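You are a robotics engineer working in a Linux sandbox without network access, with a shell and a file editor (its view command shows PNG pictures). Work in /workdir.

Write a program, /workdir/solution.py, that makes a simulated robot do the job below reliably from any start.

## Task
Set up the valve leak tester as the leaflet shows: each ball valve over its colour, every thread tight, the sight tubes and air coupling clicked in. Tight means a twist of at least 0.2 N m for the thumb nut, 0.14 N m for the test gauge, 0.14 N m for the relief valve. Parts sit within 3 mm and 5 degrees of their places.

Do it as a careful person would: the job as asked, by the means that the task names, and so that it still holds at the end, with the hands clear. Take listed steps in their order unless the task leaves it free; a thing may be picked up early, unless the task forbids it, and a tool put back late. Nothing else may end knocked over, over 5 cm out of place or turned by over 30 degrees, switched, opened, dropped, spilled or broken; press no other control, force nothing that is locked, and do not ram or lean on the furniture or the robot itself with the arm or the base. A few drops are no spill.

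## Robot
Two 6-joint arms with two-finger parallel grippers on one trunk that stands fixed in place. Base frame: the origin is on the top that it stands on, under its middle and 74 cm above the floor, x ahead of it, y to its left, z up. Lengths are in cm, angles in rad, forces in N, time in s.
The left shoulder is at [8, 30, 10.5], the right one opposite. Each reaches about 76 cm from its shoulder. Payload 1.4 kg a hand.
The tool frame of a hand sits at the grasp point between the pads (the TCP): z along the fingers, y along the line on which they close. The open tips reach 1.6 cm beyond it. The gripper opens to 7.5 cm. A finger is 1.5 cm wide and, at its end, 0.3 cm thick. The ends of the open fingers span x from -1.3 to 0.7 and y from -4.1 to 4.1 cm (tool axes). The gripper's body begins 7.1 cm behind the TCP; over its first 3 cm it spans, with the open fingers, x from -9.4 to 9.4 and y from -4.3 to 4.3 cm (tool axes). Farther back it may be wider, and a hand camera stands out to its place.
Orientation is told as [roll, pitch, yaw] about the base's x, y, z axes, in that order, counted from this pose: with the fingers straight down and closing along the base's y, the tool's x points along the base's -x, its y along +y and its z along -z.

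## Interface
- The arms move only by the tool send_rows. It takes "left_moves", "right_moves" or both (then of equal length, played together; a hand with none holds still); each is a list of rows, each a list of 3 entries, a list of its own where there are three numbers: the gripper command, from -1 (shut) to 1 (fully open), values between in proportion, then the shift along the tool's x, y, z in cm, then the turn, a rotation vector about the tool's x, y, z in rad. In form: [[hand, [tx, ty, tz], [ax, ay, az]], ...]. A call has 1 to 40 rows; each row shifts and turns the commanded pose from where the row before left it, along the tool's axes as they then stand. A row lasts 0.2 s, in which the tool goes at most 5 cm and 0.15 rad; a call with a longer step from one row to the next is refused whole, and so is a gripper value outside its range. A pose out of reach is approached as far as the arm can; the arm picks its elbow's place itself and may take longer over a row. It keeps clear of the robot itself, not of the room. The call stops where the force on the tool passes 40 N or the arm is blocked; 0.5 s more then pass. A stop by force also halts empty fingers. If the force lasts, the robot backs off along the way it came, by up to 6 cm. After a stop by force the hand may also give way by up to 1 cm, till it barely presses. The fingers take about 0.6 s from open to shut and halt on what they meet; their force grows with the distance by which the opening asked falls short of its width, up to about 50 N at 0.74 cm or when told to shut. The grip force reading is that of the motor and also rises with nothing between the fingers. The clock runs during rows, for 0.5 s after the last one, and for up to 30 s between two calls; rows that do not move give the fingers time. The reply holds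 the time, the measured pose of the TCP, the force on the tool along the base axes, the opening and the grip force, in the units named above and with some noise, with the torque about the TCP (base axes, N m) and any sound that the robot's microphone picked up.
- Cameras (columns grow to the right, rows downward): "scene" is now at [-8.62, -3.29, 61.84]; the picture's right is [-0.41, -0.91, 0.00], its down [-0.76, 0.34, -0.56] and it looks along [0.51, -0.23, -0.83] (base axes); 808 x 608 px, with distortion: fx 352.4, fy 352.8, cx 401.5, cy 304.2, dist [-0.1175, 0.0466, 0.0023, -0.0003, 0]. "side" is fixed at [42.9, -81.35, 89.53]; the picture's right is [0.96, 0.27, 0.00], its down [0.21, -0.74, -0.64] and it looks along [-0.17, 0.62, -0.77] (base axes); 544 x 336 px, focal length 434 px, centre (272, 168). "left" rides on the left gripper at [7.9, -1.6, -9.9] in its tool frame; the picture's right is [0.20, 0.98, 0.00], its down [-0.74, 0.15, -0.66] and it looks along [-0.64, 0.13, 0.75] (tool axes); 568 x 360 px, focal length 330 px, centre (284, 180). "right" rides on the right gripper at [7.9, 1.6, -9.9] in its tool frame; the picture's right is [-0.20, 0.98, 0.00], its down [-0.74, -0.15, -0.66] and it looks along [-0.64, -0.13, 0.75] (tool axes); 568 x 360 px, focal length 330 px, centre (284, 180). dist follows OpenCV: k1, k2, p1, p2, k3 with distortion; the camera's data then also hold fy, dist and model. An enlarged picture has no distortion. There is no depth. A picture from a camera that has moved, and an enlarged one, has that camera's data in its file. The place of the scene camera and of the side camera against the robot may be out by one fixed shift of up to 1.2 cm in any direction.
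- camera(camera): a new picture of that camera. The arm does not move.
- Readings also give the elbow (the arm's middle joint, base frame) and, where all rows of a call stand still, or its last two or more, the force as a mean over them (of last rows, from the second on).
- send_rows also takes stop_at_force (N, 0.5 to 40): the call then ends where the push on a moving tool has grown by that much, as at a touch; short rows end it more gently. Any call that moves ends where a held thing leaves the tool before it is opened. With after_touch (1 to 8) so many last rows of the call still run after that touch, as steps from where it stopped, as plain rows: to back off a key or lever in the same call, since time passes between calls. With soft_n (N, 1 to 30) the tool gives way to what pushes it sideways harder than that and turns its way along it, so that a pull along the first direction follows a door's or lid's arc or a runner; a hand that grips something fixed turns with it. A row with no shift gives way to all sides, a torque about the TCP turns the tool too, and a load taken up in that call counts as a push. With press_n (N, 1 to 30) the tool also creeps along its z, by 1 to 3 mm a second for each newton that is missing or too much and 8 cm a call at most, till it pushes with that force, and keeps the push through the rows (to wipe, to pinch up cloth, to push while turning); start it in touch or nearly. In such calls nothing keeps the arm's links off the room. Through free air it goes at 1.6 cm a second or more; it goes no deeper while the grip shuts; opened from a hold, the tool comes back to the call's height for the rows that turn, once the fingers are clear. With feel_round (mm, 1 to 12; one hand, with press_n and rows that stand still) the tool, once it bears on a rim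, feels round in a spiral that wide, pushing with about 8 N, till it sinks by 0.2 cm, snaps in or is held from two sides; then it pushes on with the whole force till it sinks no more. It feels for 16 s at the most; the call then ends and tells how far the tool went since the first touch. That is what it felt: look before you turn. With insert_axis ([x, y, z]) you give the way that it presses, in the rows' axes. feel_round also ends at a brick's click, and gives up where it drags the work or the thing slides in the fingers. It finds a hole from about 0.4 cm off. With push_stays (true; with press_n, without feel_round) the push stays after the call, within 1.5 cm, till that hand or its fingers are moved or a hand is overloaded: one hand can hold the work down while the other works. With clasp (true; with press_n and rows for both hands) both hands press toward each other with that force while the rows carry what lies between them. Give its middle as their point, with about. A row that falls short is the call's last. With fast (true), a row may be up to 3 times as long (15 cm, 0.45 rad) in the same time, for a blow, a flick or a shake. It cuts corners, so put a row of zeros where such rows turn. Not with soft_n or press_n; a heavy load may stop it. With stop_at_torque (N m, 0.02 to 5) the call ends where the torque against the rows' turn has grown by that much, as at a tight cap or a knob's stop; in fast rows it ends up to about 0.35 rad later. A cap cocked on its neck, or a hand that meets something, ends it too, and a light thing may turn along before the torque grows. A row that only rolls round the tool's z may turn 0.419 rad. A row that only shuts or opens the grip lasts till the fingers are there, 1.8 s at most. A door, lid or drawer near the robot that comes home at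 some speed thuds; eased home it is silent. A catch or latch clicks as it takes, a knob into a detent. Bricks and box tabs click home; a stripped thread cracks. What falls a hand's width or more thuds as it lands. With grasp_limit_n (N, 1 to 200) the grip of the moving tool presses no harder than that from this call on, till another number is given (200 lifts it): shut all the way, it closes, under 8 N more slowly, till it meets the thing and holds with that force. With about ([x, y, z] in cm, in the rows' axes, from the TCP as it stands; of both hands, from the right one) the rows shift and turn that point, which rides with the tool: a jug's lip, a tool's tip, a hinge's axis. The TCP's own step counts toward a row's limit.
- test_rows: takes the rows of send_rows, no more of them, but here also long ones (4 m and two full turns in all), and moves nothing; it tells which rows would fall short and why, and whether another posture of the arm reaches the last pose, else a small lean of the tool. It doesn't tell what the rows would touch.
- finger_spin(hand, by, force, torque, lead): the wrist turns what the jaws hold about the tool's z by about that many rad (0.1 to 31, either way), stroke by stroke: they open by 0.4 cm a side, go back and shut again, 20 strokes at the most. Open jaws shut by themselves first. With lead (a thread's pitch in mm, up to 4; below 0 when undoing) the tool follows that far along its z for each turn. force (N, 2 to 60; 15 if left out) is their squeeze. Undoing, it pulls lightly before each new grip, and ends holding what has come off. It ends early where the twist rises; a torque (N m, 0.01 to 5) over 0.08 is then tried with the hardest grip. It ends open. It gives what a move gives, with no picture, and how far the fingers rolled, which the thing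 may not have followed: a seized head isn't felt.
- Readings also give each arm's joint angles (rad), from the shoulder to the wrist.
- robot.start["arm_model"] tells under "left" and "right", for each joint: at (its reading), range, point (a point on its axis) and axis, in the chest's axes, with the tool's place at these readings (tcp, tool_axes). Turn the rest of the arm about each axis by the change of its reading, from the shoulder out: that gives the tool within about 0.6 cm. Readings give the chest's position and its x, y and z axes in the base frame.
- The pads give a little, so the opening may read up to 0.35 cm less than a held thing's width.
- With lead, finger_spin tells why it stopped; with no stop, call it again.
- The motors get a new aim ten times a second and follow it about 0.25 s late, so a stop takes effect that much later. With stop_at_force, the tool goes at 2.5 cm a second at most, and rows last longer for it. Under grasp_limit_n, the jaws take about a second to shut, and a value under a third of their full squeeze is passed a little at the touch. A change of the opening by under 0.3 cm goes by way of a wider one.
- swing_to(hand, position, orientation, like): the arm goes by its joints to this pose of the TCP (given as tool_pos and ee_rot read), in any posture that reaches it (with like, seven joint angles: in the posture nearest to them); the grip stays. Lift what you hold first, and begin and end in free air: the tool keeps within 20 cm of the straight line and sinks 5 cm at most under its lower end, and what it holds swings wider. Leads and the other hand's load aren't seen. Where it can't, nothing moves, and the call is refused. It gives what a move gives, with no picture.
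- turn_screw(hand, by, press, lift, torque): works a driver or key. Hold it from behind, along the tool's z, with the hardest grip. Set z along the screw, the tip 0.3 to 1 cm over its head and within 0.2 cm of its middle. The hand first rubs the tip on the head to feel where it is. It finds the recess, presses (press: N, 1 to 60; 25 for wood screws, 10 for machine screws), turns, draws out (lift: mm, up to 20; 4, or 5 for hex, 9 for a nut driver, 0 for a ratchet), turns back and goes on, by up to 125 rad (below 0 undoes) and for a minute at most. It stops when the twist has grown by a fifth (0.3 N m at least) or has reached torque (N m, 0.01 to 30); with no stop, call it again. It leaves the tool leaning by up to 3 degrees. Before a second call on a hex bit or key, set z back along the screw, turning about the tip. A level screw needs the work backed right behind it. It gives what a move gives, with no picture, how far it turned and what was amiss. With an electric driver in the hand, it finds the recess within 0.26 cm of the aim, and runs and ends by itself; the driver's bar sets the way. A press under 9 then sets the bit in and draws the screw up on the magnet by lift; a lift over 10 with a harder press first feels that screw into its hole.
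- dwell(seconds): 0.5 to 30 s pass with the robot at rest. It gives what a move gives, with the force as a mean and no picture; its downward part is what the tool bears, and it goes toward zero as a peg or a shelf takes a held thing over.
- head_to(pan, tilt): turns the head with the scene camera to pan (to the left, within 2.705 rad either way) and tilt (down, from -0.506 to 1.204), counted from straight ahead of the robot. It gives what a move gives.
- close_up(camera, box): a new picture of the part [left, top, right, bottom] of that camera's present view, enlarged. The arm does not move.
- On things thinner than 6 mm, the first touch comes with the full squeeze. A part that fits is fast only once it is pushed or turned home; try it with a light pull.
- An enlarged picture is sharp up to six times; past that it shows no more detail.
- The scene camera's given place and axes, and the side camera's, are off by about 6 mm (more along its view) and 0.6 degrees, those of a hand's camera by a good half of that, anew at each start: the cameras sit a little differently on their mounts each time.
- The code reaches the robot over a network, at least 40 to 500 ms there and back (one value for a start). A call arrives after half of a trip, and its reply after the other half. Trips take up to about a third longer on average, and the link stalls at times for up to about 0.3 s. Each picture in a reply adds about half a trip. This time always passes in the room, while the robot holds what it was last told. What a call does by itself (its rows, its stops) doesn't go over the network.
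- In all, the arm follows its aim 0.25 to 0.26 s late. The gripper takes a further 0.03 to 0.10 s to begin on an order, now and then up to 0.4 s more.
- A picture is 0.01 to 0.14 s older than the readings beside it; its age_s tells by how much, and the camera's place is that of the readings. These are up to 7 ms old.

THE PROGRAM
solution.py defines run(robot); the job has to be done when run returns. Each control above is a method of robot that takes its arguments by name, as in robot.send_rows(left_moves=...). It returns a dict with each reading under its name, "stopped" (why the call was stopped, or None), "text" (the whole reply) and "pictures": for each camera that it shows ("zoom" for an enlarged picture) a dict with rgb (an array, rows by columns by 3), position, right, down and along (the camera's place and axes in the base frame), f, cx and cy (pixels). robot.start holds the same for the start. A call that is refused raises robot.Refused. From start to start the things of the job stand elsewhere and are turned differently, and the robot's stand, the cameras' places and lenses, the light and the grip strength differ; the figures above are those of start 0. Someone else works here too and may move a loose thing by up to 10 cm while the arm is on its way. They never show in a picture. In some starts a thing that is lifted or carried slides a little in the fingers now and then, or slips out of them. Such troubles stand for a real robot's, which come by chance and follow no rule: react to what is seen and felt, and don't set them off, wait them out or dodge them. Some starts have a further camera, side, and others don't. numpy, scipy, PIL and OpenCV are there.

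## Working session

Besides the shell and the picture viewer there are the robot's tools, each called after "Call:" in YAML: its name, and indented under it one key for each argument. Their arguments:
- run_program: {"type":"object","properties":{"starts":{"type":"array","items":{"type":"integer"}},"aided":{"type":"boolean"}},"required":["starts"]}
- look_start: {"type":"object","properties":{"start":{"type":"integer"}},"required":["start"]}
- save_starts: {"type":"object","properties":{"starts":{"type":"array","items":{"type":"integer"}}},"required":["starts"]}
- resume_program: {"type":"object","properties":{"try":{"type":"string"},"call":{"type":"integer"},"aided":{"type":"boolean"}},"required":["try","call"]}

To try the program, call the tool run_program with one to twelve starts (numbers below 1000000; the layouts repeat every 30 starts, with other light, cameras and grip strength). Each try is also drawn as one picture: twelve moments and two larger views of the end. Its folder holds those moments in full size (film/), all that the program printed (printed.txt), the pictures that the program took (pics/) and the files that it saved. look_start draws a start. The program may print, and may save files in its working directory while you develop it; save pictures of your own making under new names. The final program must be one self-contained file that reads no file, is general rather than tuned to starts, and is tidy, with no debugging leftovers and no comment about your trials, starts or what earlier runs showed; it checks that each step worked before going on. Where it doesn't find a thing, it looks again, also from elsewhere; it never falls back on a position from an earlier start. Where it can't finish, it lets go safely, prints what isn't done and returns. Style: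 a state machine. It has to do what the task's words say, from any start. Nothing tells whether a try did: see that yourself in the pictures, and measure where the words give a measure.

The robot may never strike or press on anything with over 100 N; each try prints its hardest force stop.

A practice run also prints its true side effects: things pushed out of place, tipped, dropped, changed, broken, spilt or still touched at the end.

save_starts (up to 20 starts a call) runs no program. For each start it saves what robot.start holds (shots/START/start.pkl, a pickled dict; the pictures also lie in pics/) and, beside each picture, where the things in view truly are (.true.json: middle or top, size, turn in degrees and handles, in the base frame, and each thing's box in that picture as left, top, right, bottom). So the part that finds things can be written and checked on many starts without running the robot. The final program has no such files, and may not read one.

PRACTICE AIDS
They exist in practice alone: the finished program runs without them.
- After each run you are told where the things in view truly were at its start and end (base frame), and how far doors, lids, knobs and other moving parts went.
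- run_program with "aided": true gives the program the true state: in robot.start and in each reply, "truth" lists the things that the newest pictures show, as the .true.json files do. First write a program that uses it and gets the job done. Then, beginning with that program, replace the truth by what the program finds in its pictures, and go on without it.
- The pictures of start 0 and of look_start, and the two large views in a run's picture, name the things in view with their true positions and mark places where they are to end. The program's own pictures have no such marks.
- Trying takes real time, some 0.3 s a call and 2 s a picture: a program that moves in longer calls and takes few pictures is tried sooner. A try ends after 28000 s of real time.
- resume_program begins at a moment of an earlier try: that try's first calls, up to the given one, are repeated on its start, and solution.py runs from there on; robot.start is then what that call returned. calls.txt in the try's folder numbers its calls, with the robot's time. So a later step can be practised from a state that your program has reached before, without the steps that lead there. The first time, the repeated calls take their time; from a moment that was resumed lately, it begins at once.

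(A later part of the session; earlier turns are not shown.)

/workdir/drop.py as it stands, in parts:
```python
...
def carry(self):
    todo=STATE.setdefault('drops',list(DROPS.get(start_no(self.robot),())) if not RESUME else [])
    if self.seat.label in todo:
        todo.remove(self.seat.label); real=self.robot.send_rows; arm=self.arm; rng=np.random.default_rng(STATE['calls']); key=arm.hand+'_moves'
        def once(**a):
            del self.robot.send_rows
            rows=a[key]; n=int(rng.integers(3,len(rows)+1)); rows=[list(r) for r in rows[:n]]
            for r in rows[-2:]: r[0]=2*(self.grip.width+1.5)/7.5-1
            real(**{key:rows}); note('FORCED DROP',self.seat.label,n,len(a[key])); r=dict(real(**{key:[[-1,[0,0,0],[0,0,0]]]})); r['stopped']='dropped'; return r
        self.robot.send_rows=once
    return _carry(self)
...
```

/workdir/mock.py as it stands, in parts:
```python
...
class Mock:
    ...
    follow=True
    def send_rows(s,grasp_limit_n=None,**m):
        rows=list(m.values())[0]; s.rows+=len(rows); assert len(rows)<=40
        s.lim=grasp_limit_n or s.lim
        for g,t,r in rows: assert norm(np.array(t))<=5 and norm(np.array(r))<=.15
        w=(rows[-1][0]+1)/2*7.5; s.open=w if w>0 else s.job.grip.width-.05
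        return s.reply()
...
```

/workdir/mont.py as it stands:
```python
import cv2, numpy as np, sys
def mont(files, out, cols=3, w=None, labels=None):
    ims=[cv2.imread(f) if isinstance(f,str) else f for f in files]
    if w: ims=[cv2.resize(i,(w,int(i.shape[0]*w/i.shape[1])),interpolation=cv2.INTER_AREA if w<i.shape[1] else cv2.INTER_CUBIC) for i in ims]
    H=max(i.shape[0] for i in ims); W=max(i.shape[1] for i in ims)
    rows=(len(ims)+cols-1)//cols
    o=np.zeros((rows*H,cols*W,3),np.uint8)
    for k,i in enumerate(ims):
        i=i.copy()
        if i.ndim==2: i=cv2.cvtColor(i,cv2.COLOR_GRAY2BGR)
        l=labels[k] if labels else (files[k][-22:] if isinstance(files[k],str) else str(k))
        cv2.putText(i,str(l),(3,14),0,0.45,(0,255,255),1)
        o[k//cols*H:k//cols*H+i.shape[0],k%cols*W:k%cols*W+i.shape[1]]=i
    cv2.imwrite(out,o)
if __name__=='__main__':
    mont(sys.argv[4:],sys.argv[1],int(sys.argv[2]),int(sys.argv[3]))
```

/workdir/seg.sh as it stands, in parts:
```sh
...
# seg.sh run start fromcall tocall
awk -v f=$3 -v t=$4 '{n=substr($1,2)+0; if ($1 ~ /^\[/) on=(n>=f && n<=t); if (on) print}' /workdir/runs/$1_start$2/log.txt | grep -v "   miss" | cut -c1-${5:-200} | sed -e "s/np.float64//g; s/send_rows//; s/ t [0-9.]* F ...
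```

View /workdir/tmp/m.png

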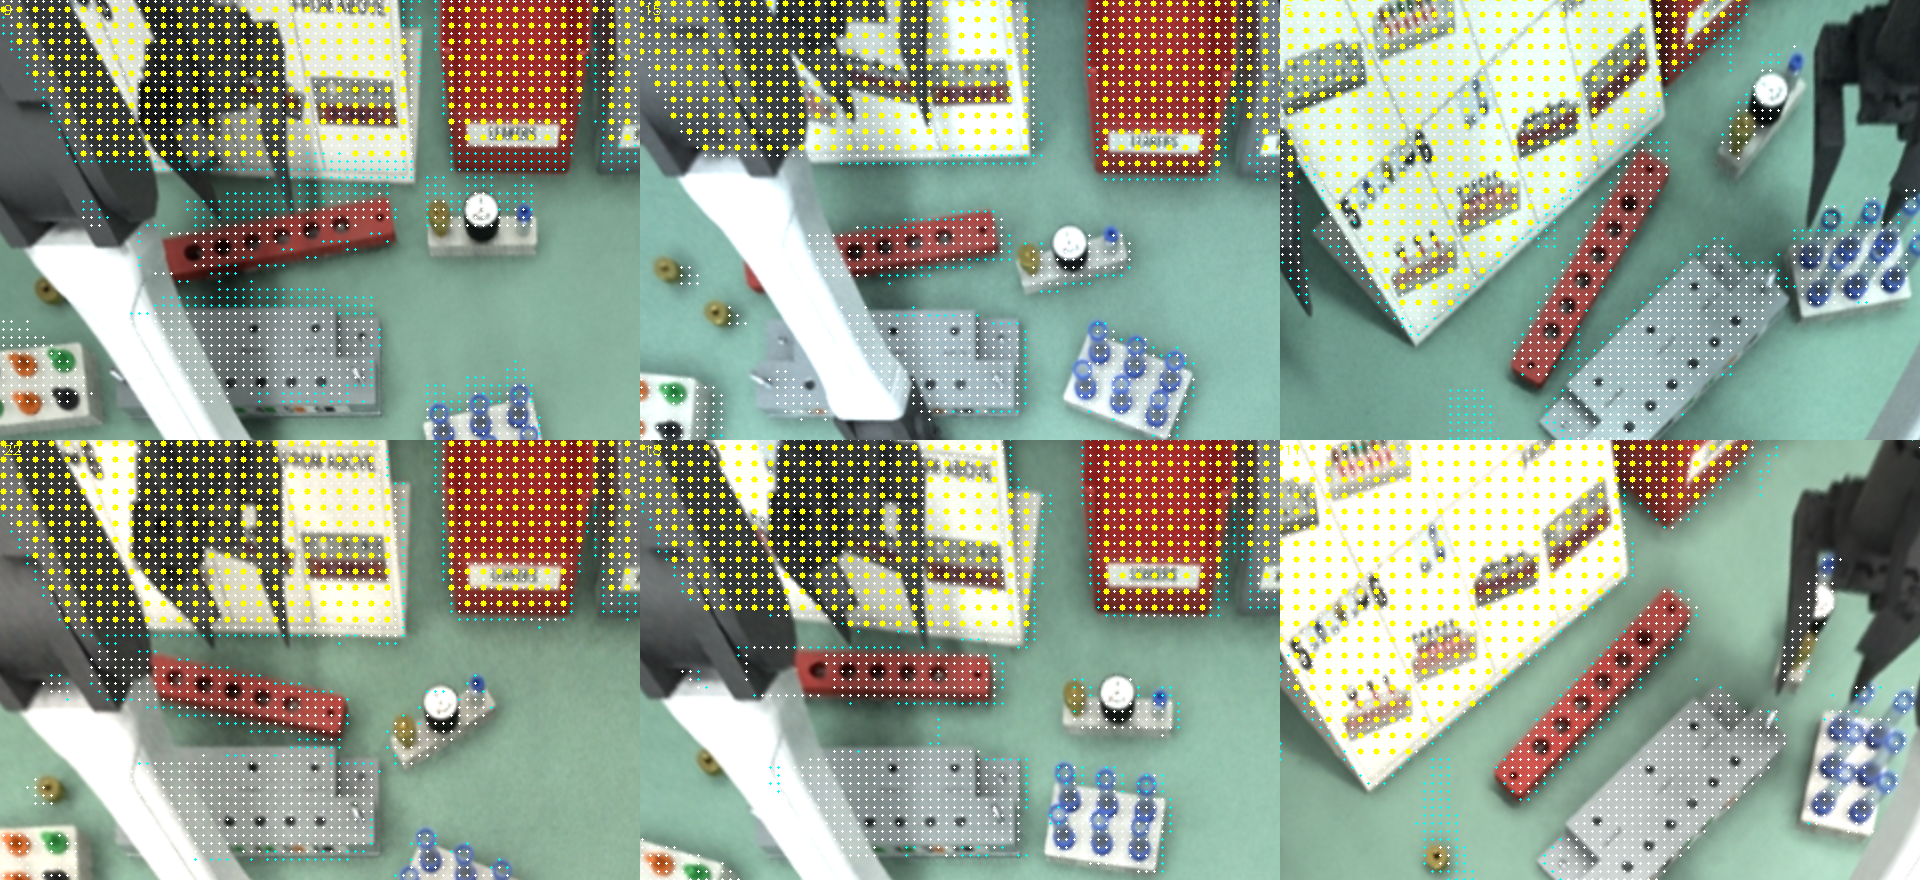

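```bash
cd /workdir; f() { sed -n "/^\[$2 /,/^\[$3 /p" runs/026_start$1/log.txt | sed -e "s/np.float64//g; s/send_rows//; s/ t [0-9.]* F/ F/; s/grasp_limit_n/lim/; s/  */ /g; s/\[ /[/g; s/^\[\([0-9]*\) [0-9]*\]/\1/" | grep -v "TRUTH\|checkpoint\|^[0-9]* $" | cut -c1-${4:-250}; }; declare -f f > tmp/f.sh; f 21 787 790; echo; f 21 834 836; echo; f 26 194 202; f 26 213 218; echo; f 19 91 93
```

```text
787 RECOGNISE tube [18.9 13.8 3. ] [(0.75, 94, [19.1, 13.8, 3.1]), (0.64, 8, [18.9, 10.3, 2.1]), (0.55, 77, [19.1, 13.9, 3.3]), (0.42, 147, [20.7, 11.8, 0.4])] 2s
787 STATE place sight tube 5
787 WAY lean 94.062 at [19.1 13.8 3.1] grip -40.107 2.550 tool tilt 53.955 cost 0.858 rest (array([-0.8, 50.7, 1. ]), (0.0)) 16s
788 28 F [2.1, -1.2, 1.5] M [0.03, 0.03, -0.08] o 3.630 0.100 left hand out of reach, approached as far as the arm can: row 18 (row 18: the arm would meet the robot's body; short by 0.3 cm and 0.105 rad)
788 miss [0.9 -0.42 4.18] deg [16. -2.6 -13.3] lag [-5 -7 6 -4 9 7] at [20.6 12.9 11.2]
788 SETBACK Setback('the arm was stopped on its way') ['place:1911', 'travel:1601', 'go:1124']
788 STATE recover sight tube 5
789 dwell {'seconds': 1} F [2.0, -0.2, 1.3] M [0.04, 0.06, -0.06] o 3.630 0.100
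790 swing_to F [2.3, -0.3, 2.4] M [0.06, 0.05, -0.07] o 3.630 0.100

834 RECOGNISE tube [18.9 13.8 3.1] [(0.78, 94, [19.1, 13.8, 3.1]), (0.7, 7, [19.7, 11.0, 3.1]), (0.57, 77, [19.1, 13.8, 3.3]), (0.41, 107, [19.4, 10.2, 6.7])] 2s
834 STATE place sight tube 5
834 WAY lean 94.095 at [19.1 13.8 3.1] grip -40.107 2.550 tool tilt 53.988 cost 0.848 rest (array([-0.8, 50.7, 1. ]), (0.0)) 14s
835 28 F [3.0, -0.8, 2.4] M [0.07, 0.07, -0.1] o 3.650 0.100 left hand out of reach, approached as far as the arm can: row 18 (row 18: the arm would meet the robot's body; short by 0.3 cm and 0.07 rad)
835 miss [1.02 -0.4 4.18] deg [15.1 -2.4 -12.3] lag [-5 -6 6 -5 9 7] at [20.7 12.9 11.2]
835 SETBACK Setback('the arm was stopped on its way') ['place:1911', 'travel:1601', 'go:1124']
835 STATE recover sight tube 5
836 dwell {'seconds': 1} F [0.9, -0.3, 1.1] M [0.05, 0.05, -0.05] o 3.650 0.100

194 RECOGNISE plate [13.4 39. 1.4] [(0.86, 1, [13.4, 39.1, 1.2]), (0.86, 1, [13.4, 39.1, 1.2]), (0.86, 1, [13.4, 39.1, 1.2]), (0.86, 1, [13.4, 39.1, 1.1])] 3s
194 STATE place clamp plate
194 WAY lean 0.533 at [13.4 39.1 1.2] grip 8.594 4.400 tool tilt -8.172 cost 24.457 rest False 1s
195 16 F [-0.6, 0.7, 10.1] M [-0.06, -0.26, 0.1] o 5.380 0.000
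195 miss [0.13 0.05 0.78] deg [0.3 -0.3 -0.5] lag [-2 22 28 -37 -4 8] at [13.5 39.3 4.7]
196 fit 99 plate 1 0.920 rate [0.92 1. 194. ] moved [0.02 0.05 0.08] 0.1s
196 STATE pick_up clamp plate
197 swing_to F [-1.1, 1.6, 5.9] M [0.04, -0.18, -0.01] o 5.380 0.000
198 8 F [-4.0, 3.3, 26.4] M [-0.04, -0.72, 0.16] o 5.350 0.100
198 miss [-0.04 -0.3 2.32] deg [-1.1 -0.7 0.3] lag [-9 48 69 -121 23 18] at [13.3 39. 4.3]
199 fit 100 plate 1 0.910 rate [0.91 1. 184. ] moved [-0.15 -0.24 -0.34] 0.1s
200 swing_to F [-2.0, 1.8, 10.8] M [-0.07, -0.34, 0.09] o 5.380 0.100
201 10 F [-6.2, 6.5, 32.4] M [-0.05, -0.91, 0.32] o 5.330 0.000
201 miss [0.13 -0.03 2.65] deg [-0.6 -1.2 0.6] lag [-26 55 82 -130 26 16] at [13.3 39.1 4.3]
201 SETBACK Setback('something is in the way') ['pick_up:1923', 'settle:1147']
201 STATE recover clamp plate
202 dwell {'seconds': 1} F [-6.7, 5.7, 31.8] M [-0.01, -0.95, 0.31] o 5.330 0.000
213 RECOGNISE plate [13.4 39. 1.4] [(0.86, 0, [13.4, 39.1, 1.2]), (0.86, 0, [13.4, 39.1, 1.2]), (0.85, 0, [13.3, 39.1, 1.2]), (0.85, 0, [13.4, 39.1, 1.2])] 2s
213 STATE place clamp plate
213 WAY lean 0.445 at [13.4 39.1 1.2] grip 8.594 4.400 tool tilt -8.338 cost 23.973 rest False 1s
214 16 F [-2.4, 0.2, 2.9] M [-0.02, -0.02, -0.01] o 5.390 0.000
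214 miss [-0.04 -0.06 0.16] deg [0.1 0.1 -0.3] lag [-4 12 9 -13 -8 7] at [13.3 39.2 4.1]
215 fit 116 plate 1 0.920 rate [0.92 1. 176. ] moved [0.03 -0.03 0.08] 0.1s
215 STATE pick_up clamp plate
216 7 F [-4.4, 1.3, 10.6] M [0.05, -0.42, 0.19] o 5.350 0.100
216 miss [-0.42 -0.3 0.58] deg [-0.6 1.1 -0.4] lag [-5 20 22 -49 -20 8] at [13. 39. 2.6]
217 fit 117 plate 1 0.900 rate [0.9 1. 171. ] moved [0.06 0.05 -0.03] 0.1s
217 SETBACK Refused('it found no way there; nothing moved') ['pick_up:1923', 'settle:1144', 'plan:1061', 'regain_aim:1132', 'g:2214', 'call:67', '_answer:53']
217 STATE recover clamp plate
218 dwell {'seconds': 1} F [-4.9, 0.4, 9.3] M [0.1, -0.32, 0.11] o 5.360 0.000

91 RECOGNISE valve [9.3 38.4 -0.3] [(0.76, 61, [9.6, 38.2, 1.4]), (0.75, 61, [9.5, 38.2, 1.5]), (0.71, 84, [9.6, 38.2, 1.4]), (0.71, 84, [9.6, 38.2, 1.5])] 2s
91 STATE place ball valve 3
91 WAY lean 61.348 at [9.5 38.2 1.5] grip -57.296 1.300 tool tilt 3.246 cost 47.304 rest (array([13.7, 69.1, 1.2]), (61.879441874128915)) 9s
92 19 F [-1.1, 0.1, 0.7] M [-0.05, 0.04, 0.01] o 3.390 0.000 left hand out of reach, approached as far as the arm can: row 16 (row 16: the arm would meet the robot's body; short by 0.3 cm and 0.0 rad)
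92 miss [0.03 0.01 1.61] deg [0.3 -0.1 0.1] lag [-7 4 8 -5 7 8] at [9.9 37. 7.4]
92 SETBACK Setback('the arm was stopped on its way') ['place:1911', 'travel:1601', 'go:1124']
92 STATE recover ball valve 3
93 dwell {'seconds': 1} F [0.2, -0.5, 2.1] M [-0.03, -0.05, -0.01] o 3.390 0.000
```

```bash
cd /workdir; . tmp/f.sh; f 6 106 112 200; f 6 124 132 200;  echo; f 12 136 142 200; f 12 190 197 200; echo; f 6 710 766 200 | grep "RECOG\|STATE\|fit.*tube"
```

```text
106 RECOGNISE valve [32.7 -44.8 1.1] [(0.75, 63, [32.9, -44.8, 1.0]), (0.61, 120, [32.8, -44.7, 1.0]), (0.6, 119, [32.8, -44.7, 1.0]), (0.53, 126, [32.8, -44.7, 1.0])] 2s
106 STATE place ball valve 2
106 WAY lean 63.109 at [32.9 -44.8 1. ] grip -11.459 1.300 tool tilt 51.648 cost 0 rest False 9s
107 18 F [-0.2, 0.1, 2.7] M [0.08, 0.03, 0.02] o 3.390 0.100
107 miss [0.06 0.11 -0.14] deg [-0.1 0.2 0.2] lag [1 1 8 -8 -3 8] at [32. -43. 4.5]
108 fit 69 valve 1 0.700 rate [0.7 1. 68. ] moved [0.23 -0.3 0.21] 0.0s
108 STATE pick_up ball valve 2
109 7 F [-0.2, -0.4, 2.5] M [-0.02, 0.02, -0.01] o 3.390 0.000
109 miss [0.04 -0.11 -0.01] deg [-0.2 0.1 0.4] lag [1 4 5 1 1 -6] at [32.1 -43.4 2.4]
110 fit 70 valve 1 0.830 rate [0.83 1. 65. ] moved [0.08 -0.02 0.06] 0.1s
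111 1 {'lim': 30.0} F [0.4, 1.0, 1.1] M [0.09, 0.08, 0.03] o 2.540 26.200
111 SETBACK Setback('the fingers missed the valve') ['pick_up:1924', 'grasp:1817']
111 STATE recover ball valve 2
112 dwell {'seconds': 1} F [0.4, -0.1, 1.7] M [0.05, 0.07, 0.03] o 2.540 26.300
124 RECOGNISE valve [32.7 -44.7 1.1] [(0.75, 63, [32.9, -44.8, 1.0]), (0.59, 119, [32.8, -44.7, 1.0]), (0.59, 120, [32.8, -44.7, 1.0]), (0.53, 164, [32.9, -44.9, 0.9])] 2s
124 STATE place ball valve 2
124 WAY lean 62.944 at [32.9 -44.8 1. ] grip -11.459 1.300 tool tilt 51.483 cost 0 rest False 11s
125 18 F [-0.9, -0.2, 1.4] M [0.04, 0.08, 0.02] o 3.430 0.100
125 miss [0.01 0.03 0.13] deg [-0. 0.1 0.4] lag [8 10 10 -12 -10 0] at [31.9 -43.1 4.8]
126 fit 86 valve 1 0.700 rate [0.7 1. 67. ] moved [0.14 -0.31 0.14] 0.0s
126 STATE pick_up ball valve 2
127 7 F [-0.3, 0.6, 1.6] M [0.0, 0.07, 0.01] o 3.430 0.000
127 miss [-0.09 -0.07 0.01] deg [0.1 -0.1 -0.3] lag [0 10 8 -12 -7 -3] at [31.9 -43.4 2.4]
128 fit 87 valve 1 0.830 rate [0.83 1. 65. ] moved [0.08 -0.01 0.05] 0.0s
129 1 {'lim': 30.0} F [0.5, 1.7, 0.3] M [-0.02, 0.05, 0.02] o 1.210 31.500
130 7 F [0.3, -0.4, -2.3] M [-0.02, -0.05, -0.04] o 1.210 31.400
130 miss [0.01 -0.07 -0.05] deg [-0. -0. -0.1] lag [3 -10 -12 12 -6 -1] at [31.8 -43.5 4.7]
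131 fit 88 valve 1 0.800 rate [0.37 0.99 51. ] moved [0. 0. 0.] 0.0s
131 fit 88 valve 1 0.850 rate [0.37 0.99 51. ] moved [0. 0. 0.] 0.1s
131 fit 88 valve 1 0.800 rate [0.8 0.98 50. ] moved [0.1 -0.14 0.13] 0.0s
131 fit 88 manifold 2 0.000 rate [0. 1. 0.] moved [0. 0. 0.] 0.0s
131 STATE carry ball valve 2
132 31 F [0.5, -0.7, 0.8] M [-0.04, 0.01, -0.02] o 1.210 30.900

136 RECOGNISE valve [2.4 49.8 1.4] [(0.82, 63, [2.4, 49.6, 1.7]), (0.82, 63, [2.4, 49.6, 1.6]), (0.79, 58, [2.4, 49.6, 1.6]), (0.79, 58, [2.4, 49.6, 1.6])] 2s
136 STATE place ball valve 5
136 WAY lean 63.058 at [2.4 49.6 1.7] grip 45.837 1.300 tool tilt -17.205 cost 0 rest (array([2.4, 65.1, 1.7]), (0.0)) 12s
137 10 F [-0.1, 0.0, 0.9] M [-0.01, -0.03, 0.01] o 3.400 0.000
137 miss [0.09 -0.1 -0.28] deg [-0.3 0. 0.2] lag [0 11 2 -5 8 1] at [3.3 50.8 5.4]
138 fit 73 valve 1 0.790 rate [0.79 0.78 78. ] moved [-0.07 -0.02 -0.13] 0.0s
138 STATE pick_up ball valve 5
139 7 F [1.4, 0.4, 1.4] M [-0.04, 0.03, 0.0] o 3.400 0.000
139 miss [-0. -0.11 -0.2 ] deg [-0.7 0.1 -0.4] lag [4 8 8 -9 6 -4] at [3.1 50.8 3.2]
140 fit 74 valve 1 0.820 rate [0.82 0.81 78. ] moved [0.03 0.03 -0.11] 0.0s
141 1 {'lim': 30.0} F [0.5, -0.4, 0.4] M [-0.02, -0.01, -0.02] o 2.550 29.800
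141 SETBACK Setback('the fingers missed the valve') ['pick_up:1924', 'grasp:1817']
141 STATE recover ball valve 5
142 dwell {'seconds': 1} F [-1.1, 0.3, 1.2] M [-0.04, -0.02, 0.01] o 2.550 30.100
190 RECOGNISE valve [2.6 49.6 1.4] [(0.83, 64, [2.6, 49.3, 1.7]), (0.83, 64, [2.6, 49.4, 1.7]), (0.83, 64, [2.6, 49.4, 1.7]), (0.82, 64, [2.6, 49.3, 1.8])] 2s
190 STATE place ball valve 5
190 WAY lean 63.487 at [2.6 49.3 1.7] grip 45.837 1.300 tool tilt -17.649 cost 0 rest (array([2.4, 65.1, 1.7]), (0.0)) 12s
191 10 F [0.2, -0.7, 0.6] M [-0.04, -0.06, 0.01] o 3.400 0.000
191 miss [0. 0.01 -0.09] deg [-0. 0.1 0.1] lag [-3 6 3 -2 7 5] at [3.4 50.7 5.5]
192 fit 124 valve 1 0.770 rate [0.77 0.84 78. ] moved [-0.04 -0.04 -0.1 ] 0.1s
192 STATE pick_up ball valve 5
193 7 F [0.9, -0.5, 1.4] M [-0.06, 0.01, 0.01] o 3.400 0.000
193 miss [-0.04 -0.08 -0.06] deg [-0.3 -0.3 -0.1] lag [2 7 3 -3 -4 -4] at [3.3 50.6 3.3]
194 fit 125 valve 1 0.850 rate [0.85 0.87 78. ] moved [-0.05 0.07 -0.2 ] 0.0s
195 1 {'lim': 30.0} F [0.4, 0.4, 0.8] M [-0.06, 0.01, 0.01] o 1.180 29.100
196 7 F [0.1, -0.1, -1.7] M [0.01, 0.03, 0.01] o 1.180 28.900
196 miss [0. -0.04 -0.06] deg [0.2 -0.1 -0.1] lag [1 -10 -14 11 -3 1] at [3.3 50.5 5.7]
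197 fit 126 valve 1 0.820 rate [0.33 0.62 68. ] moved [0. 0. 0.] 0.0s

710 STATE recover sight tube 3
712 STATE search sight tube 3
716 RECOGNISE tube [47.5 -26.4 1. ] [(0.49, 28, [45.6, -26.8, -0.1]), (0.49, 14, [43.1, -25.2, 1.7]), (0.37, 95, [44.3, -25.7, 0.6]), (0.35, 63, [45.2, -28.1, 0.0])] 2s
720 RECOGNISE tube [42.1 -27. 1. ] [(0.49, 135, [42.6, -26.9, 0.3]), (0.49, 138, [41.0, -27.3, 2.4]), (0.45, 82, [43.4, -26.9, 1.1]), (0.41, 10, [42.1, -27.3, 2.8])] 2s
721 RECOGNISE tube [47.5 -26.1 1. ] [(0.71, 94, [43.7, -26.8, 1.1]), (0.46, 73, [45.5, -26.2, -1.4]), (0.4, 135, [42.0, -27.2, 1.3]), (0.39, 45, [45.5, -26.4, -1.2])] 1s
721 STATE study sight tube 3
724 RECOGNISE tube [43.7 -26.8 1.1] [(0.64, 94, [43.7, -26.9, 1.2]), (0.44, 51, [43.5, -27.0, 1.5]), (0.41, 63, [44.2, -26.5, 0.4]), (0.38, 149, [42.2, -26.3, -0.7])] 1s
727 RECOGNISE tube [43.7 -26.9 1.2] [(0.57, 94, [43.8, -26.7, 1.3]), (0.51, 80, [43.8, -26.7, 1.4]), (0.33, 83, [43.7, -26.2, 2.1]), (0.28, 146, [43.3, -27.7, 4.8])] 2s
730 RECOGNISE tube [43.8 -26.7 1.3] [(0.66, 94, [43.7, -26.9, 1.2]), (0.43, 154, [41.9, -27.1, 1.2]), (0.37, 55, [43.8, -26.8, 0.9]), (0.34, 16, [41.9, -27.1, 0.4])] 2s
730 STATE place sight tube 3
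732 fit 261 tube 1 0.000 rate [0.32 0.43 81. ] moved [0. 0. 0.] 0.1s
732 STATE look_for sight tube 3
732 STATE search sight tube 3
735 RECOGNISE tube [42.8 -28.1 1. ] [(0.39, 146, [41.3, -26.2, 1.8]), (0.35, 123, [41.6, -30.0, 4.4]), (0.34, 32, [42.2, -30.2, 4.5]), (0.33, 139, [42.8, -28.0, -0.1])] 2s
737 RECOGNISE tube [42.5 -28.1 1. ] [(0.64, 120, [42.6, -30.6, 3.1]), (0.42, 136, [42.5, -29.9, 3.8]), (0.42, 101, [42.6, -29.6, 3.3]), (0.38, 137, [43.2, -29.2, 3.7])] 2s
737 STATE study sight tube 3
740 RECOGNISE tube [42.6 -30.6 3.1] [(0.43, 43, [45.0, -33.5, 1.2]), (0.39, 27, [41.4, -27.6, 2.3]), (0.34, 152, [41.3, -27.7, 2.6]), (0.29, 161, [41.8, -28.3, 4.4])] 2s
743 RECOGNISE tube [42.2 -30.8 3.6] [(0.3, 162, [43.7, -32.0, 7.5]), (0.3, 120, [44.3, -33.4, 6.5]), (0.28, 101, [42.7, -32.9, 7.6]), (0.23, 6, [43.9, -32.3, 8.0])] 2s
743 STATE recover sight tube 3
746 STATE search sight tube 3
749 RECOGNISE tube [42. -27. 1.] [(0.49, 139, [40.3, -26.7, 1.1]), (0.46, 47, [42.3, -26.3, 0.2]), (0.43, 40, [41.7, -27.2, 1.4]), (0.38, 144, [40.9, -27.2, 1.6])] 2s
750 RECOGNISE tube [47.4 -26.1 1. ] [(0.47, 132, [43.1, -25.4, -0.9]), (0.41, 42, [44.4, -25.9, -0.2]), (0.4, 62, [43.8, -26.8, 0.7]), (0.39, 148, [42.5, -25.8, -0.7])] 2s
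752 RECOGNISE tube [42.6 -27.9 1. ] [(0.48, 144, [42.2, -27.4, 0.6]), (0.39, 58, [41.9, -30.3, 2.6]), (0.34, 62, [43.3, -26.6, 1.4]), (0.3, 38, [42.6, -31.3, 1.2])] 2s
753 RECOGNISE tube [38.4 -26.1 5. ] [(0.36, 119, [38.2, -28.6, 7.9]), (0.33, 119, [39.8, -29.5, 5.9]), (0.26, 38, [38.1, -29.4, 8.7]), (0.26, 68, [39.0, -28.4, 6.5])] 2s
756 RECOGNISE tube [42. -27.6 1. ] [(0.65, 56, [40.5, -26.0, 2.8]), (0.62, 75, [41.2, -25.4, 1.0]), (0.61, 148, [41.8, -27.1, 1.4]), (0.6, 55, [40.7, -25.9, 2.7])] 2s
756 STATE study sight tube 3
759 RECOGNISE tube [40.5 -26. 2.8] [(0.44, 53, [40.3, -26.3, 3.2]), (0.41, 145, [42.1, -26.5, 0.3]), (0.38, 42, [43.3, -27.1, 1.7]), (0.38, 26, [41.1, -27.6, 2.8])] 2s
762 RECOGNISE tube [40.3 -26.3 3.2] [(0.64, 90, [43.8, -26.6, 1.4]), (0.36, 99, [44.0, -26.3, 2.1]), (0.33, 143, [42.0, -26.8, 1.8]), (0.27, 141, [42.3, -26.5, 2.6])] 2s
765 RECOGNISE tube [44. -26.3 2.1] [(0.57, 46, [40.7, -26.2, 2.9]), (0.44, 154, [41.9, -27.1, 1.3]), (0.4, 154, [42.2, -27.0, 0.4]), (0.36, 18, [42.3, -27.1, -1.4])] 2s
765 STATE recover sight tube 3
```

```bash
cd /workdir; grep TRUTH runs/026_start26/log.txt | grep -o "^\[[0-9]*\|('clamp plate[^)]*)" | paste -sd' ' | cut -c1-600; python3 - <<'E'
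from mont import mont
import cv2
R='/workdir/runs/026_start'
mont([cv2.imread(R+f) for f in ('26/v099.jpg','26/v100.jpg','26/v117.jpg','6/r0730.jpg','6/v261.jpg','6/r0727.jpg')],'/workdir/tmp/m.png',3,640,None)
E
```

```text
[181 ('clamp plate', [14.8, 39.2, 0.6], -91.0, 180) [201 ('clamp plate', [14.8, 39.2, 0.6], -91.0, 180) [217 ('clamp plate', [14.8, 39.2, 0.6], -91.0, 180) [218 ('clamp plate', [14.8, 39.2, 0.6], -91.0, 180) [219 ('clamp plate', [14.8, 39.2, 0.6], -91.0, 180) [220 ('clamp plate', [14.8, 39.2, 0.6], -91.0, 180) [221 ('clamp plate', [14.8, 39.2, 0.6], -91.0, 180) [222 ('clamp plate', [14.8, 39.2, 0.6], -91.0, 180) [223 ('clamp plate', [14.8, 39.2, 0.6], -91.0, 180) [224 ('clamp plate', [14.8, 39.2, 0.6], -91.0, 180) [225 ('clamp plate', [14.8, 39.2, 0.6], -91.0, 180) [226 ('clamp plate', [14.8, 
```

View /workdir/tmp/m.png

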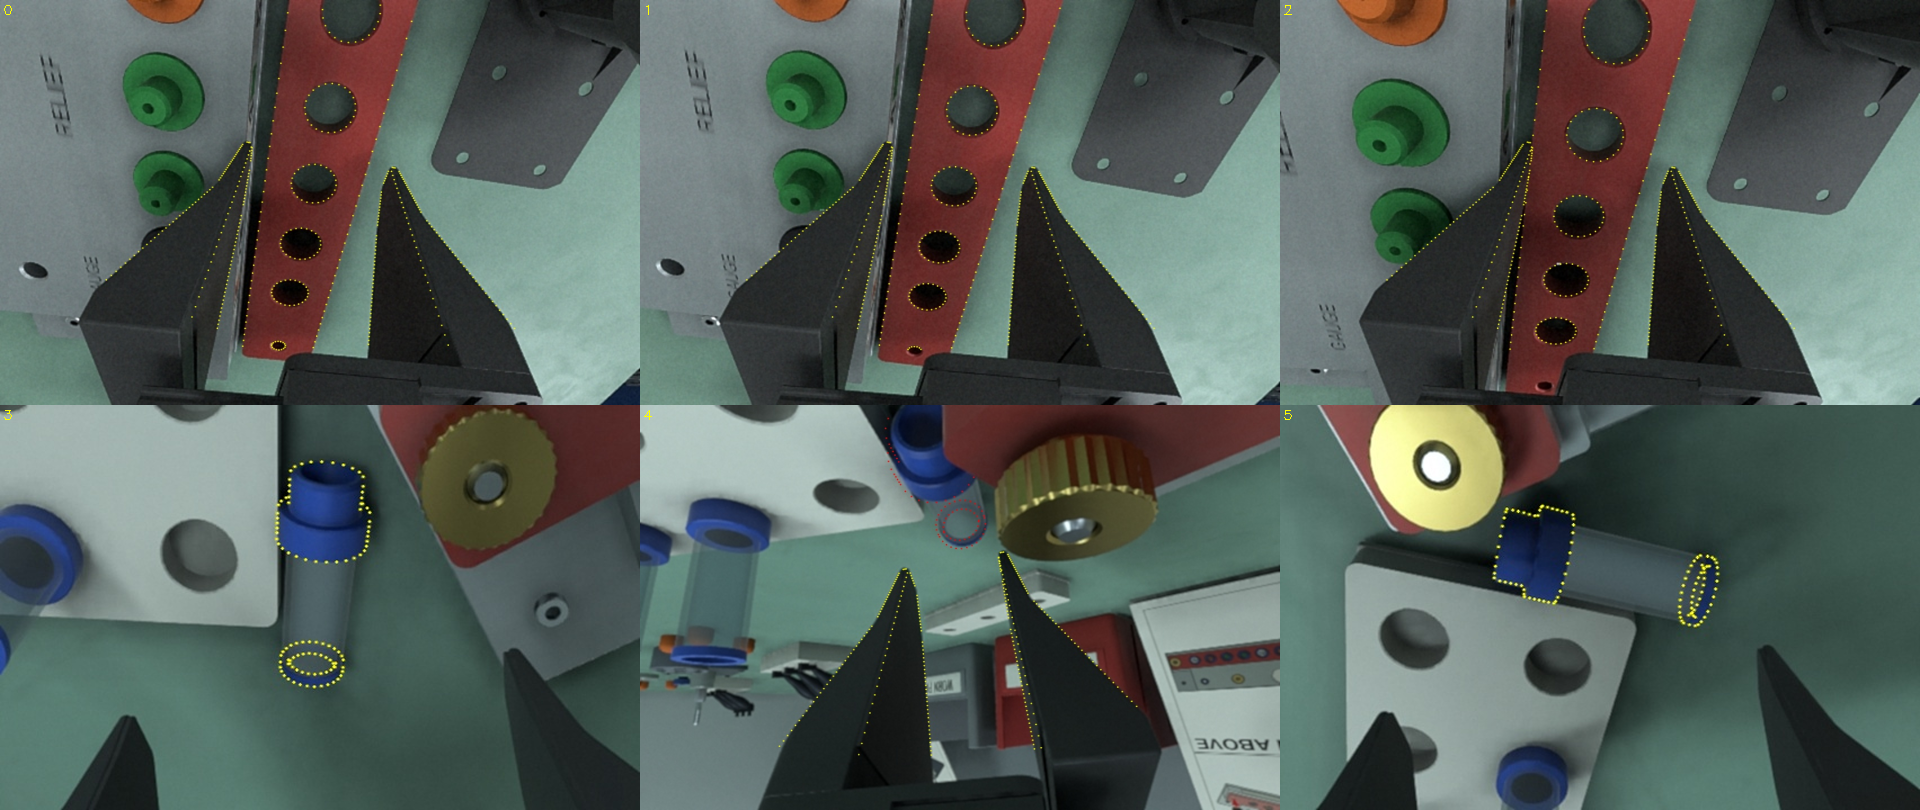

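```bash
cd /workdir; . tmp/f.sh; f 22 625 705 170 | grep "RECOG\|STATE\|fit.*coupl"; grep -h "RECOGNISE coupling" runs/026_start19/log.txt | head -12 | sed 's/np.float64//g' | cut -c1-170; python3 - <<'E'
from mont import mont
import cv2,glob
R='/workdir/runs/026_start'
import re
n=[int(l[1:].split()[0]) for l in open(R+'19/log.txt') if 'RECOGNISE coupling' in l][:4]
m=[int(l[1:].split()[0]) for l in open(R+'22/log.txt') if 'RECOGNISE coupling' in l]
fs=[R+f'22/r{i:04d}.jpg' for i in m[:12]]+[R+f'19/r{i:04d}.jpg' for i in n]
mont([cv2.imread(f) for f in fs],'/workdir/tmp/m.png',4,470,[f[-13:-4] for f in fs])
E
```

```text
625 STATE recover air coupling
629 STATE search air coupling
632 RECOGNISE coupling [30.7 28.2 3.5] [(0.45, 99, [31.7, 27.0, 3.1]), (0.41, 89, [30.9, 26.4, 5.4]), (0.39, 151, [31.5, 27.5, 4.0]), (0.39, 90, [31.1, 26.6, 4.6])] 2s
634 RECOGNISE coupling [31. 28.5 3.5] [(0.54, 81, [32.1, 27.4, 2.7]), (0.52, 129, [30.6, 26.7, 5.1]), (0.51, 87, [32.4, 27.6, 2.7]), (0.51, 135, [30.2, 26.7, 5.4])] 2s
637 RECOGNISE coupling [30.4 28.5 3.5] [(0.65, 98, [31.7, 27.1, 3.9]), (0.65, 97, [31.7, 27.1, 3.8]), (0.61, 85, [31.8, 27.2, 3.6]), (0.53, 80, [31.8, 27.3, 3.3])] 2s
637 STATE study air coupling
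640 RECOGNISE coupling [31.7 27.1 3.9] [(0.6, 93, [31.7, 27.1, 3.6]), (0.53, 92, [31.9, 27.5, 3.3]), (0.48, 135, [31.1, 27.0, 4.8]), (0.43, 73, [31.7, 27.5, 3.3])] 2s
643 RECOGNISE coupling [31.7 27.1 3.6] [(0.67, 85, [31.8, 27.0, 3.4]), (0.64, 87, [31.8, 27.1, 3.5]), (0.63, 86, [31.8, 27.1, 3.6]), (0.58, 123, [31.8, 27.3, 4.3])] 1s
643 STATE place air coupling
645 fit 221 coupling 1 0.710 rate [0.71 1. 76. ] moved [0.07 0.05 0.11] 0.0s
645 STATE pick_up air coupling
647 fit 222 coupling 1 0.730 rate [0.73 0.98 74. ] moved [0.02 0. 0.05] 0.0s
650 fit 223 coupling 1 0.820 rate [0.64 1. 72. ] moved [0. 0. 0.] 0.0s
650 fit 223 coupling 1 0.820 rate [0.64 1. 72. ] moved [0. 0. 0.] 0.1s
650 fit 223 coupling 1 0.820 rate [0.82 1. 74. ] moved [0.03 0.01 0.04] 0.0s
650 STATE lay_down air coupling
652 fit 224 coupling 1 0.780 rate [0.77 1. 74. ] moved [0. 0. 0.] 0.0s
652 fit 224 coupling 1 0.780 rate [0.77 1. 74. ] moved [0. 0. 0.] 0.1s
652 fit 224 coupling 1 0.780 rate [0.78 1. 74. ] moved [-0.01 0. 0. ] 0.0s
658 STATE study air coupling
661 RECOGNISE coupling [31. -0.6 0.8] [(0.57, 88, [31.1, -0.7, 0.7]), (0.57, 88, [31.1, -0.7, 0.7]), (0.49, 148, [30.4, -0.7, 2.0]), (0.47, 123, [31.3, -0.7, 0.2])] 1s
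664 RECOGNISE coupling [31.1 -0.7 0.7] [(0.57, 88, [30.9, -0.7, 0.7]), (0.54, 100, [30.9, -0.7, 0.9]), (0.51, 134, [30.6, -1.5, 0.6]), (0.5, 72, [30.7, -1.2, -0.1])] 2s
667 RECOGNISE coupling [30.9 -0.7 0.7] [(0.52, 82, [31.1, -1.0, 0.4]), (0.47, 115, [30.7, -0.5, 1.3]), (0.47, 82, [30.3, 0.4, 2.3]), (0.47, 123, [31.1, -1.4, -0.6])] 1s
667 STATE recover air coupling
670 STATE search air coupling
673 RECOGNISE coupling [29.7 -1.7 1. ] [(0.64, 86, [31.0, -0.6, 0.8]), (0.64, 86, [31.0, -0.6, 0.8]), (0.52, 91, [31.2, -0.8, 0.8]), (0.44, 85, [29.5, -0.3, 2.6])] 2s
673 STATE study air coupling
676 RECOGNISE coupling [31. -0.6 0.8] [(0.58, 88, [31.1, -0.7, 0.6]), (0.52, 87, [31.2, -0.7, 0.5]), (0.44, 125, [31.1, -0.7, 0.7]), (0.43, 157, [30.3, -1.6, 0.1])] 1s
679 RECOGNISE coupling [31.1 -0.7 0.6] [(0.58, 87, [31.0, -0.6, 0.8]), (0.5, 96, [31.1, -0.1, 1.8]), (0.5, 72, [30.8, -1.2, -0.1]), (0.49, 138, [30.5, -0.5, 2.0])] 2s
682 RECOGNISE coupling [31. -0.6 0.8] [(0.55, 81, [31.1, -1.0, 0.4]), (0.53, 141, [30.0, -1.0, 0.7]), (0.47, 85, [31.2, -1.1, 0.1]), (0.46, 83, [30.9, -0.8, 0.1])] 2s
685 RECOGNISE coupling [31. -0.8 0.2] [(0.47, 75, [30.9, -1.4, -0.4]), (0.47, 76, [30.9, -1.4, -0.3]), (0.46, 94, [30.7, -0.9, 0.2]), (0.45, 73, [30.7, -1.2, -0.5])] 1s
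685 STATE recover air coupling
688 STATE search air coupling
691 RECOGNISE coupling [30. -1.7 1. ] [(0.54, 87, [31.3, -1.0, 0.3]), (0.53, 89, [30.6, -0.1, 1.6]), (0.49, 135, [30.6, -0.9, 0.3]), (0.43, 134, [30.1, -0.2, 1.2])] 1s
692 RECOGNISE coupling [20.1 -1.4 1. ] [(0.48, 137, [19.2, 0.7, 2.5]), (0.47, 146, [19.5, -1.3, -0.9]), (0.46, 140, [19.1, 0.0, 1.5]), (0.43, 147, [18.9, 1.2, 2.9])] 1s
694 RECOGNISE coupling [29.1 -1.4 1. ] [(-0.01, 77, [30.4, -0.6, 1.7]), (-0.01, 82, [29.1, -0.1, 3.7]), (-0.01, 85, [30.4, -0.4, 1.7]), (-0.01, 103, [30.5, -0.6, 1.8])] 1
697 RECOGNISE coupling [29.7 -1.4 1. ] [(0.6, 142, [29.8, -0.5, 2.1]), (0.6, 90, [31.0, -0.6, 0.8]), (0.53, 85, [31.0, -0.5, 0.6]), (0.51, 94, [28.2, 0.1, 4.3])] 2s
697 STATE study air coupling
700 RECOGNISE coupling [29.8 -0.5 2.1] [(0.52, 90, [31.1, -0.7, 0.7]), (0.44, 86, [30.8, -0.4, 0.7]), (0.43, 131, [30.9, -0.8, 1.3]), (0.42, 154, [30.6, -0.9, 1.7])] 2s
703 RECOGNISE coupling [31.1 -0.7 0.7] [(0.54, 102, [30.9, -0.6, 0.8]), (0.52, 93, [30.8, -0.9, 0.2]), (0.52, 114, [31.0, 0.0, 2.2]), (0.5, 72, [30.8, -1.2, -0.3])] 2s
703 STATE recover air coupling
[805 1757] RECOGNISE coupling [19.8 -0.6  1. ] [(0.52, 82, [20.6, -0.9, 1.8]), (0.46, 59, [18.4, -0.2, -0.3]), (0.42, 71, [20.8, -1.0, 1.1]), (0.41, 91, [18.3, 0.4, 1.3])
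[806 1757] RECOGNISE coupling [17.7 -6.3  1. ] [(0.55, 132, [17.0, -4.9, 1.3]), (0.52, 128, [17.1, -5.2, 1.0]), (0.46, 122, [16.8, -4.6, 1.6]), (0.43, 127, [16.8, -4.5, 1
[808 1757] RECOGNISE coupling [19.2 -0.6  1. ] [(0.58, 148, [17.4, 1.4, 4.7]), (0.56, 154, [17.6, 1.1, 3.7]), (0.52, 150, [19.0, 1.0, 1.8]), (0.49, 147, [18.7, 1.2, 2.4])
[811 1767] RECOGNISE coupling [17.4  1.4  4.7] [(0.64, 153, [15.5, 0.9, 8.7]), (0.63, 152, [15.5, 1.0, 8.6]), (0.59, 153, [16.9, 1.1, 5.5]), (0.54, 156, [17.4, 1.3, 5.4])
[814 1776] RECOGNISE coupling [15.5  1.   8.6] [(0.71, 163, [18.4, 2.4, 8.2]), (0.67, 151, [17.2, 1.5, 8.7]), (0.54, 163, [16.9, 1.5, 7.2]), (0.53, 160, [17.4, 1.8, 8.8])
[817 1785] RECOGNISE coupling [18.1  2.1  9.4] [(0.73, 155, [15.8, 1.7, 8.7]), (0.55, 153, [15.9, 1.7, 8.6]), (0.52, 165, [15.9, 1.6, 7.2]), (0.47, 146, [15.7, 1.5, 7.6])
[820 1794] RECOGNISE coupling [15.5  0.9  8.7] [(0.69, 163, [18.4, 2.4, 8.3]), (0.68, 152, [17.2, 1.5, 8.7]), (0.57, 151, [17.5, 1.8, 8.8]), (0.55, 166, [17.3, 2.1, 10.8]
[823 1804] RECOGNISE coupling [16.4  1.6  9.7] [(0.75, 165, [13.8, 0.4, 9.7]), (0.73, 156, [15.3, 0.9, 9.3]), (0.71, 157, [15.3, 0.8, 9.4]), (0.61, 159, [15.2, 0.8, 9.5])
[828 1816] RECOGNISE coupling [19.6 -0.7  1. ] [(0.6, 87, [20.7, -1.7, 0.8]), (0.55, 138, [20.8, -0.8, 2.2]), (0.55, 121, [20.8, -1.4, 1.3]), (0.51, 133, [20.7, -1.4, 1.3
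[831 1823] RECOGNISE coupling [20.7 -1.7  0.8] [(0.56, 86, [20.7, -1.5, 0.8]), (0.56, 87, [20.7, -1.5, 0.9]), (0.55, 88, [20.6, -1.6, 1.1]), (0.55, 88, [20.5, -1.8, 1.7])
[834 1833] RECOGNISE coupling [20.7 -1.5  0.9] [(0.62, 82, [20.5, -1.7, 0.8]), (0.59, 120, [21.2, -1.4, 2.6]), (0.55, 131, [20.8, -1.2, 2.2]), (0.54, 140, [20.9, -1.1, 2.
[837 1841] RECOGNISE coupling [20.5 -1.7  0.9] [(0.56, 88, [20.7, -1.7, 1.0]), (0.44, 127, [20.4, -1.7, 1.8]), (0.43, 128, [19.8, 1.1, 1.0]), (0.4, 144, [20.5, 1.8, -0.1]
```

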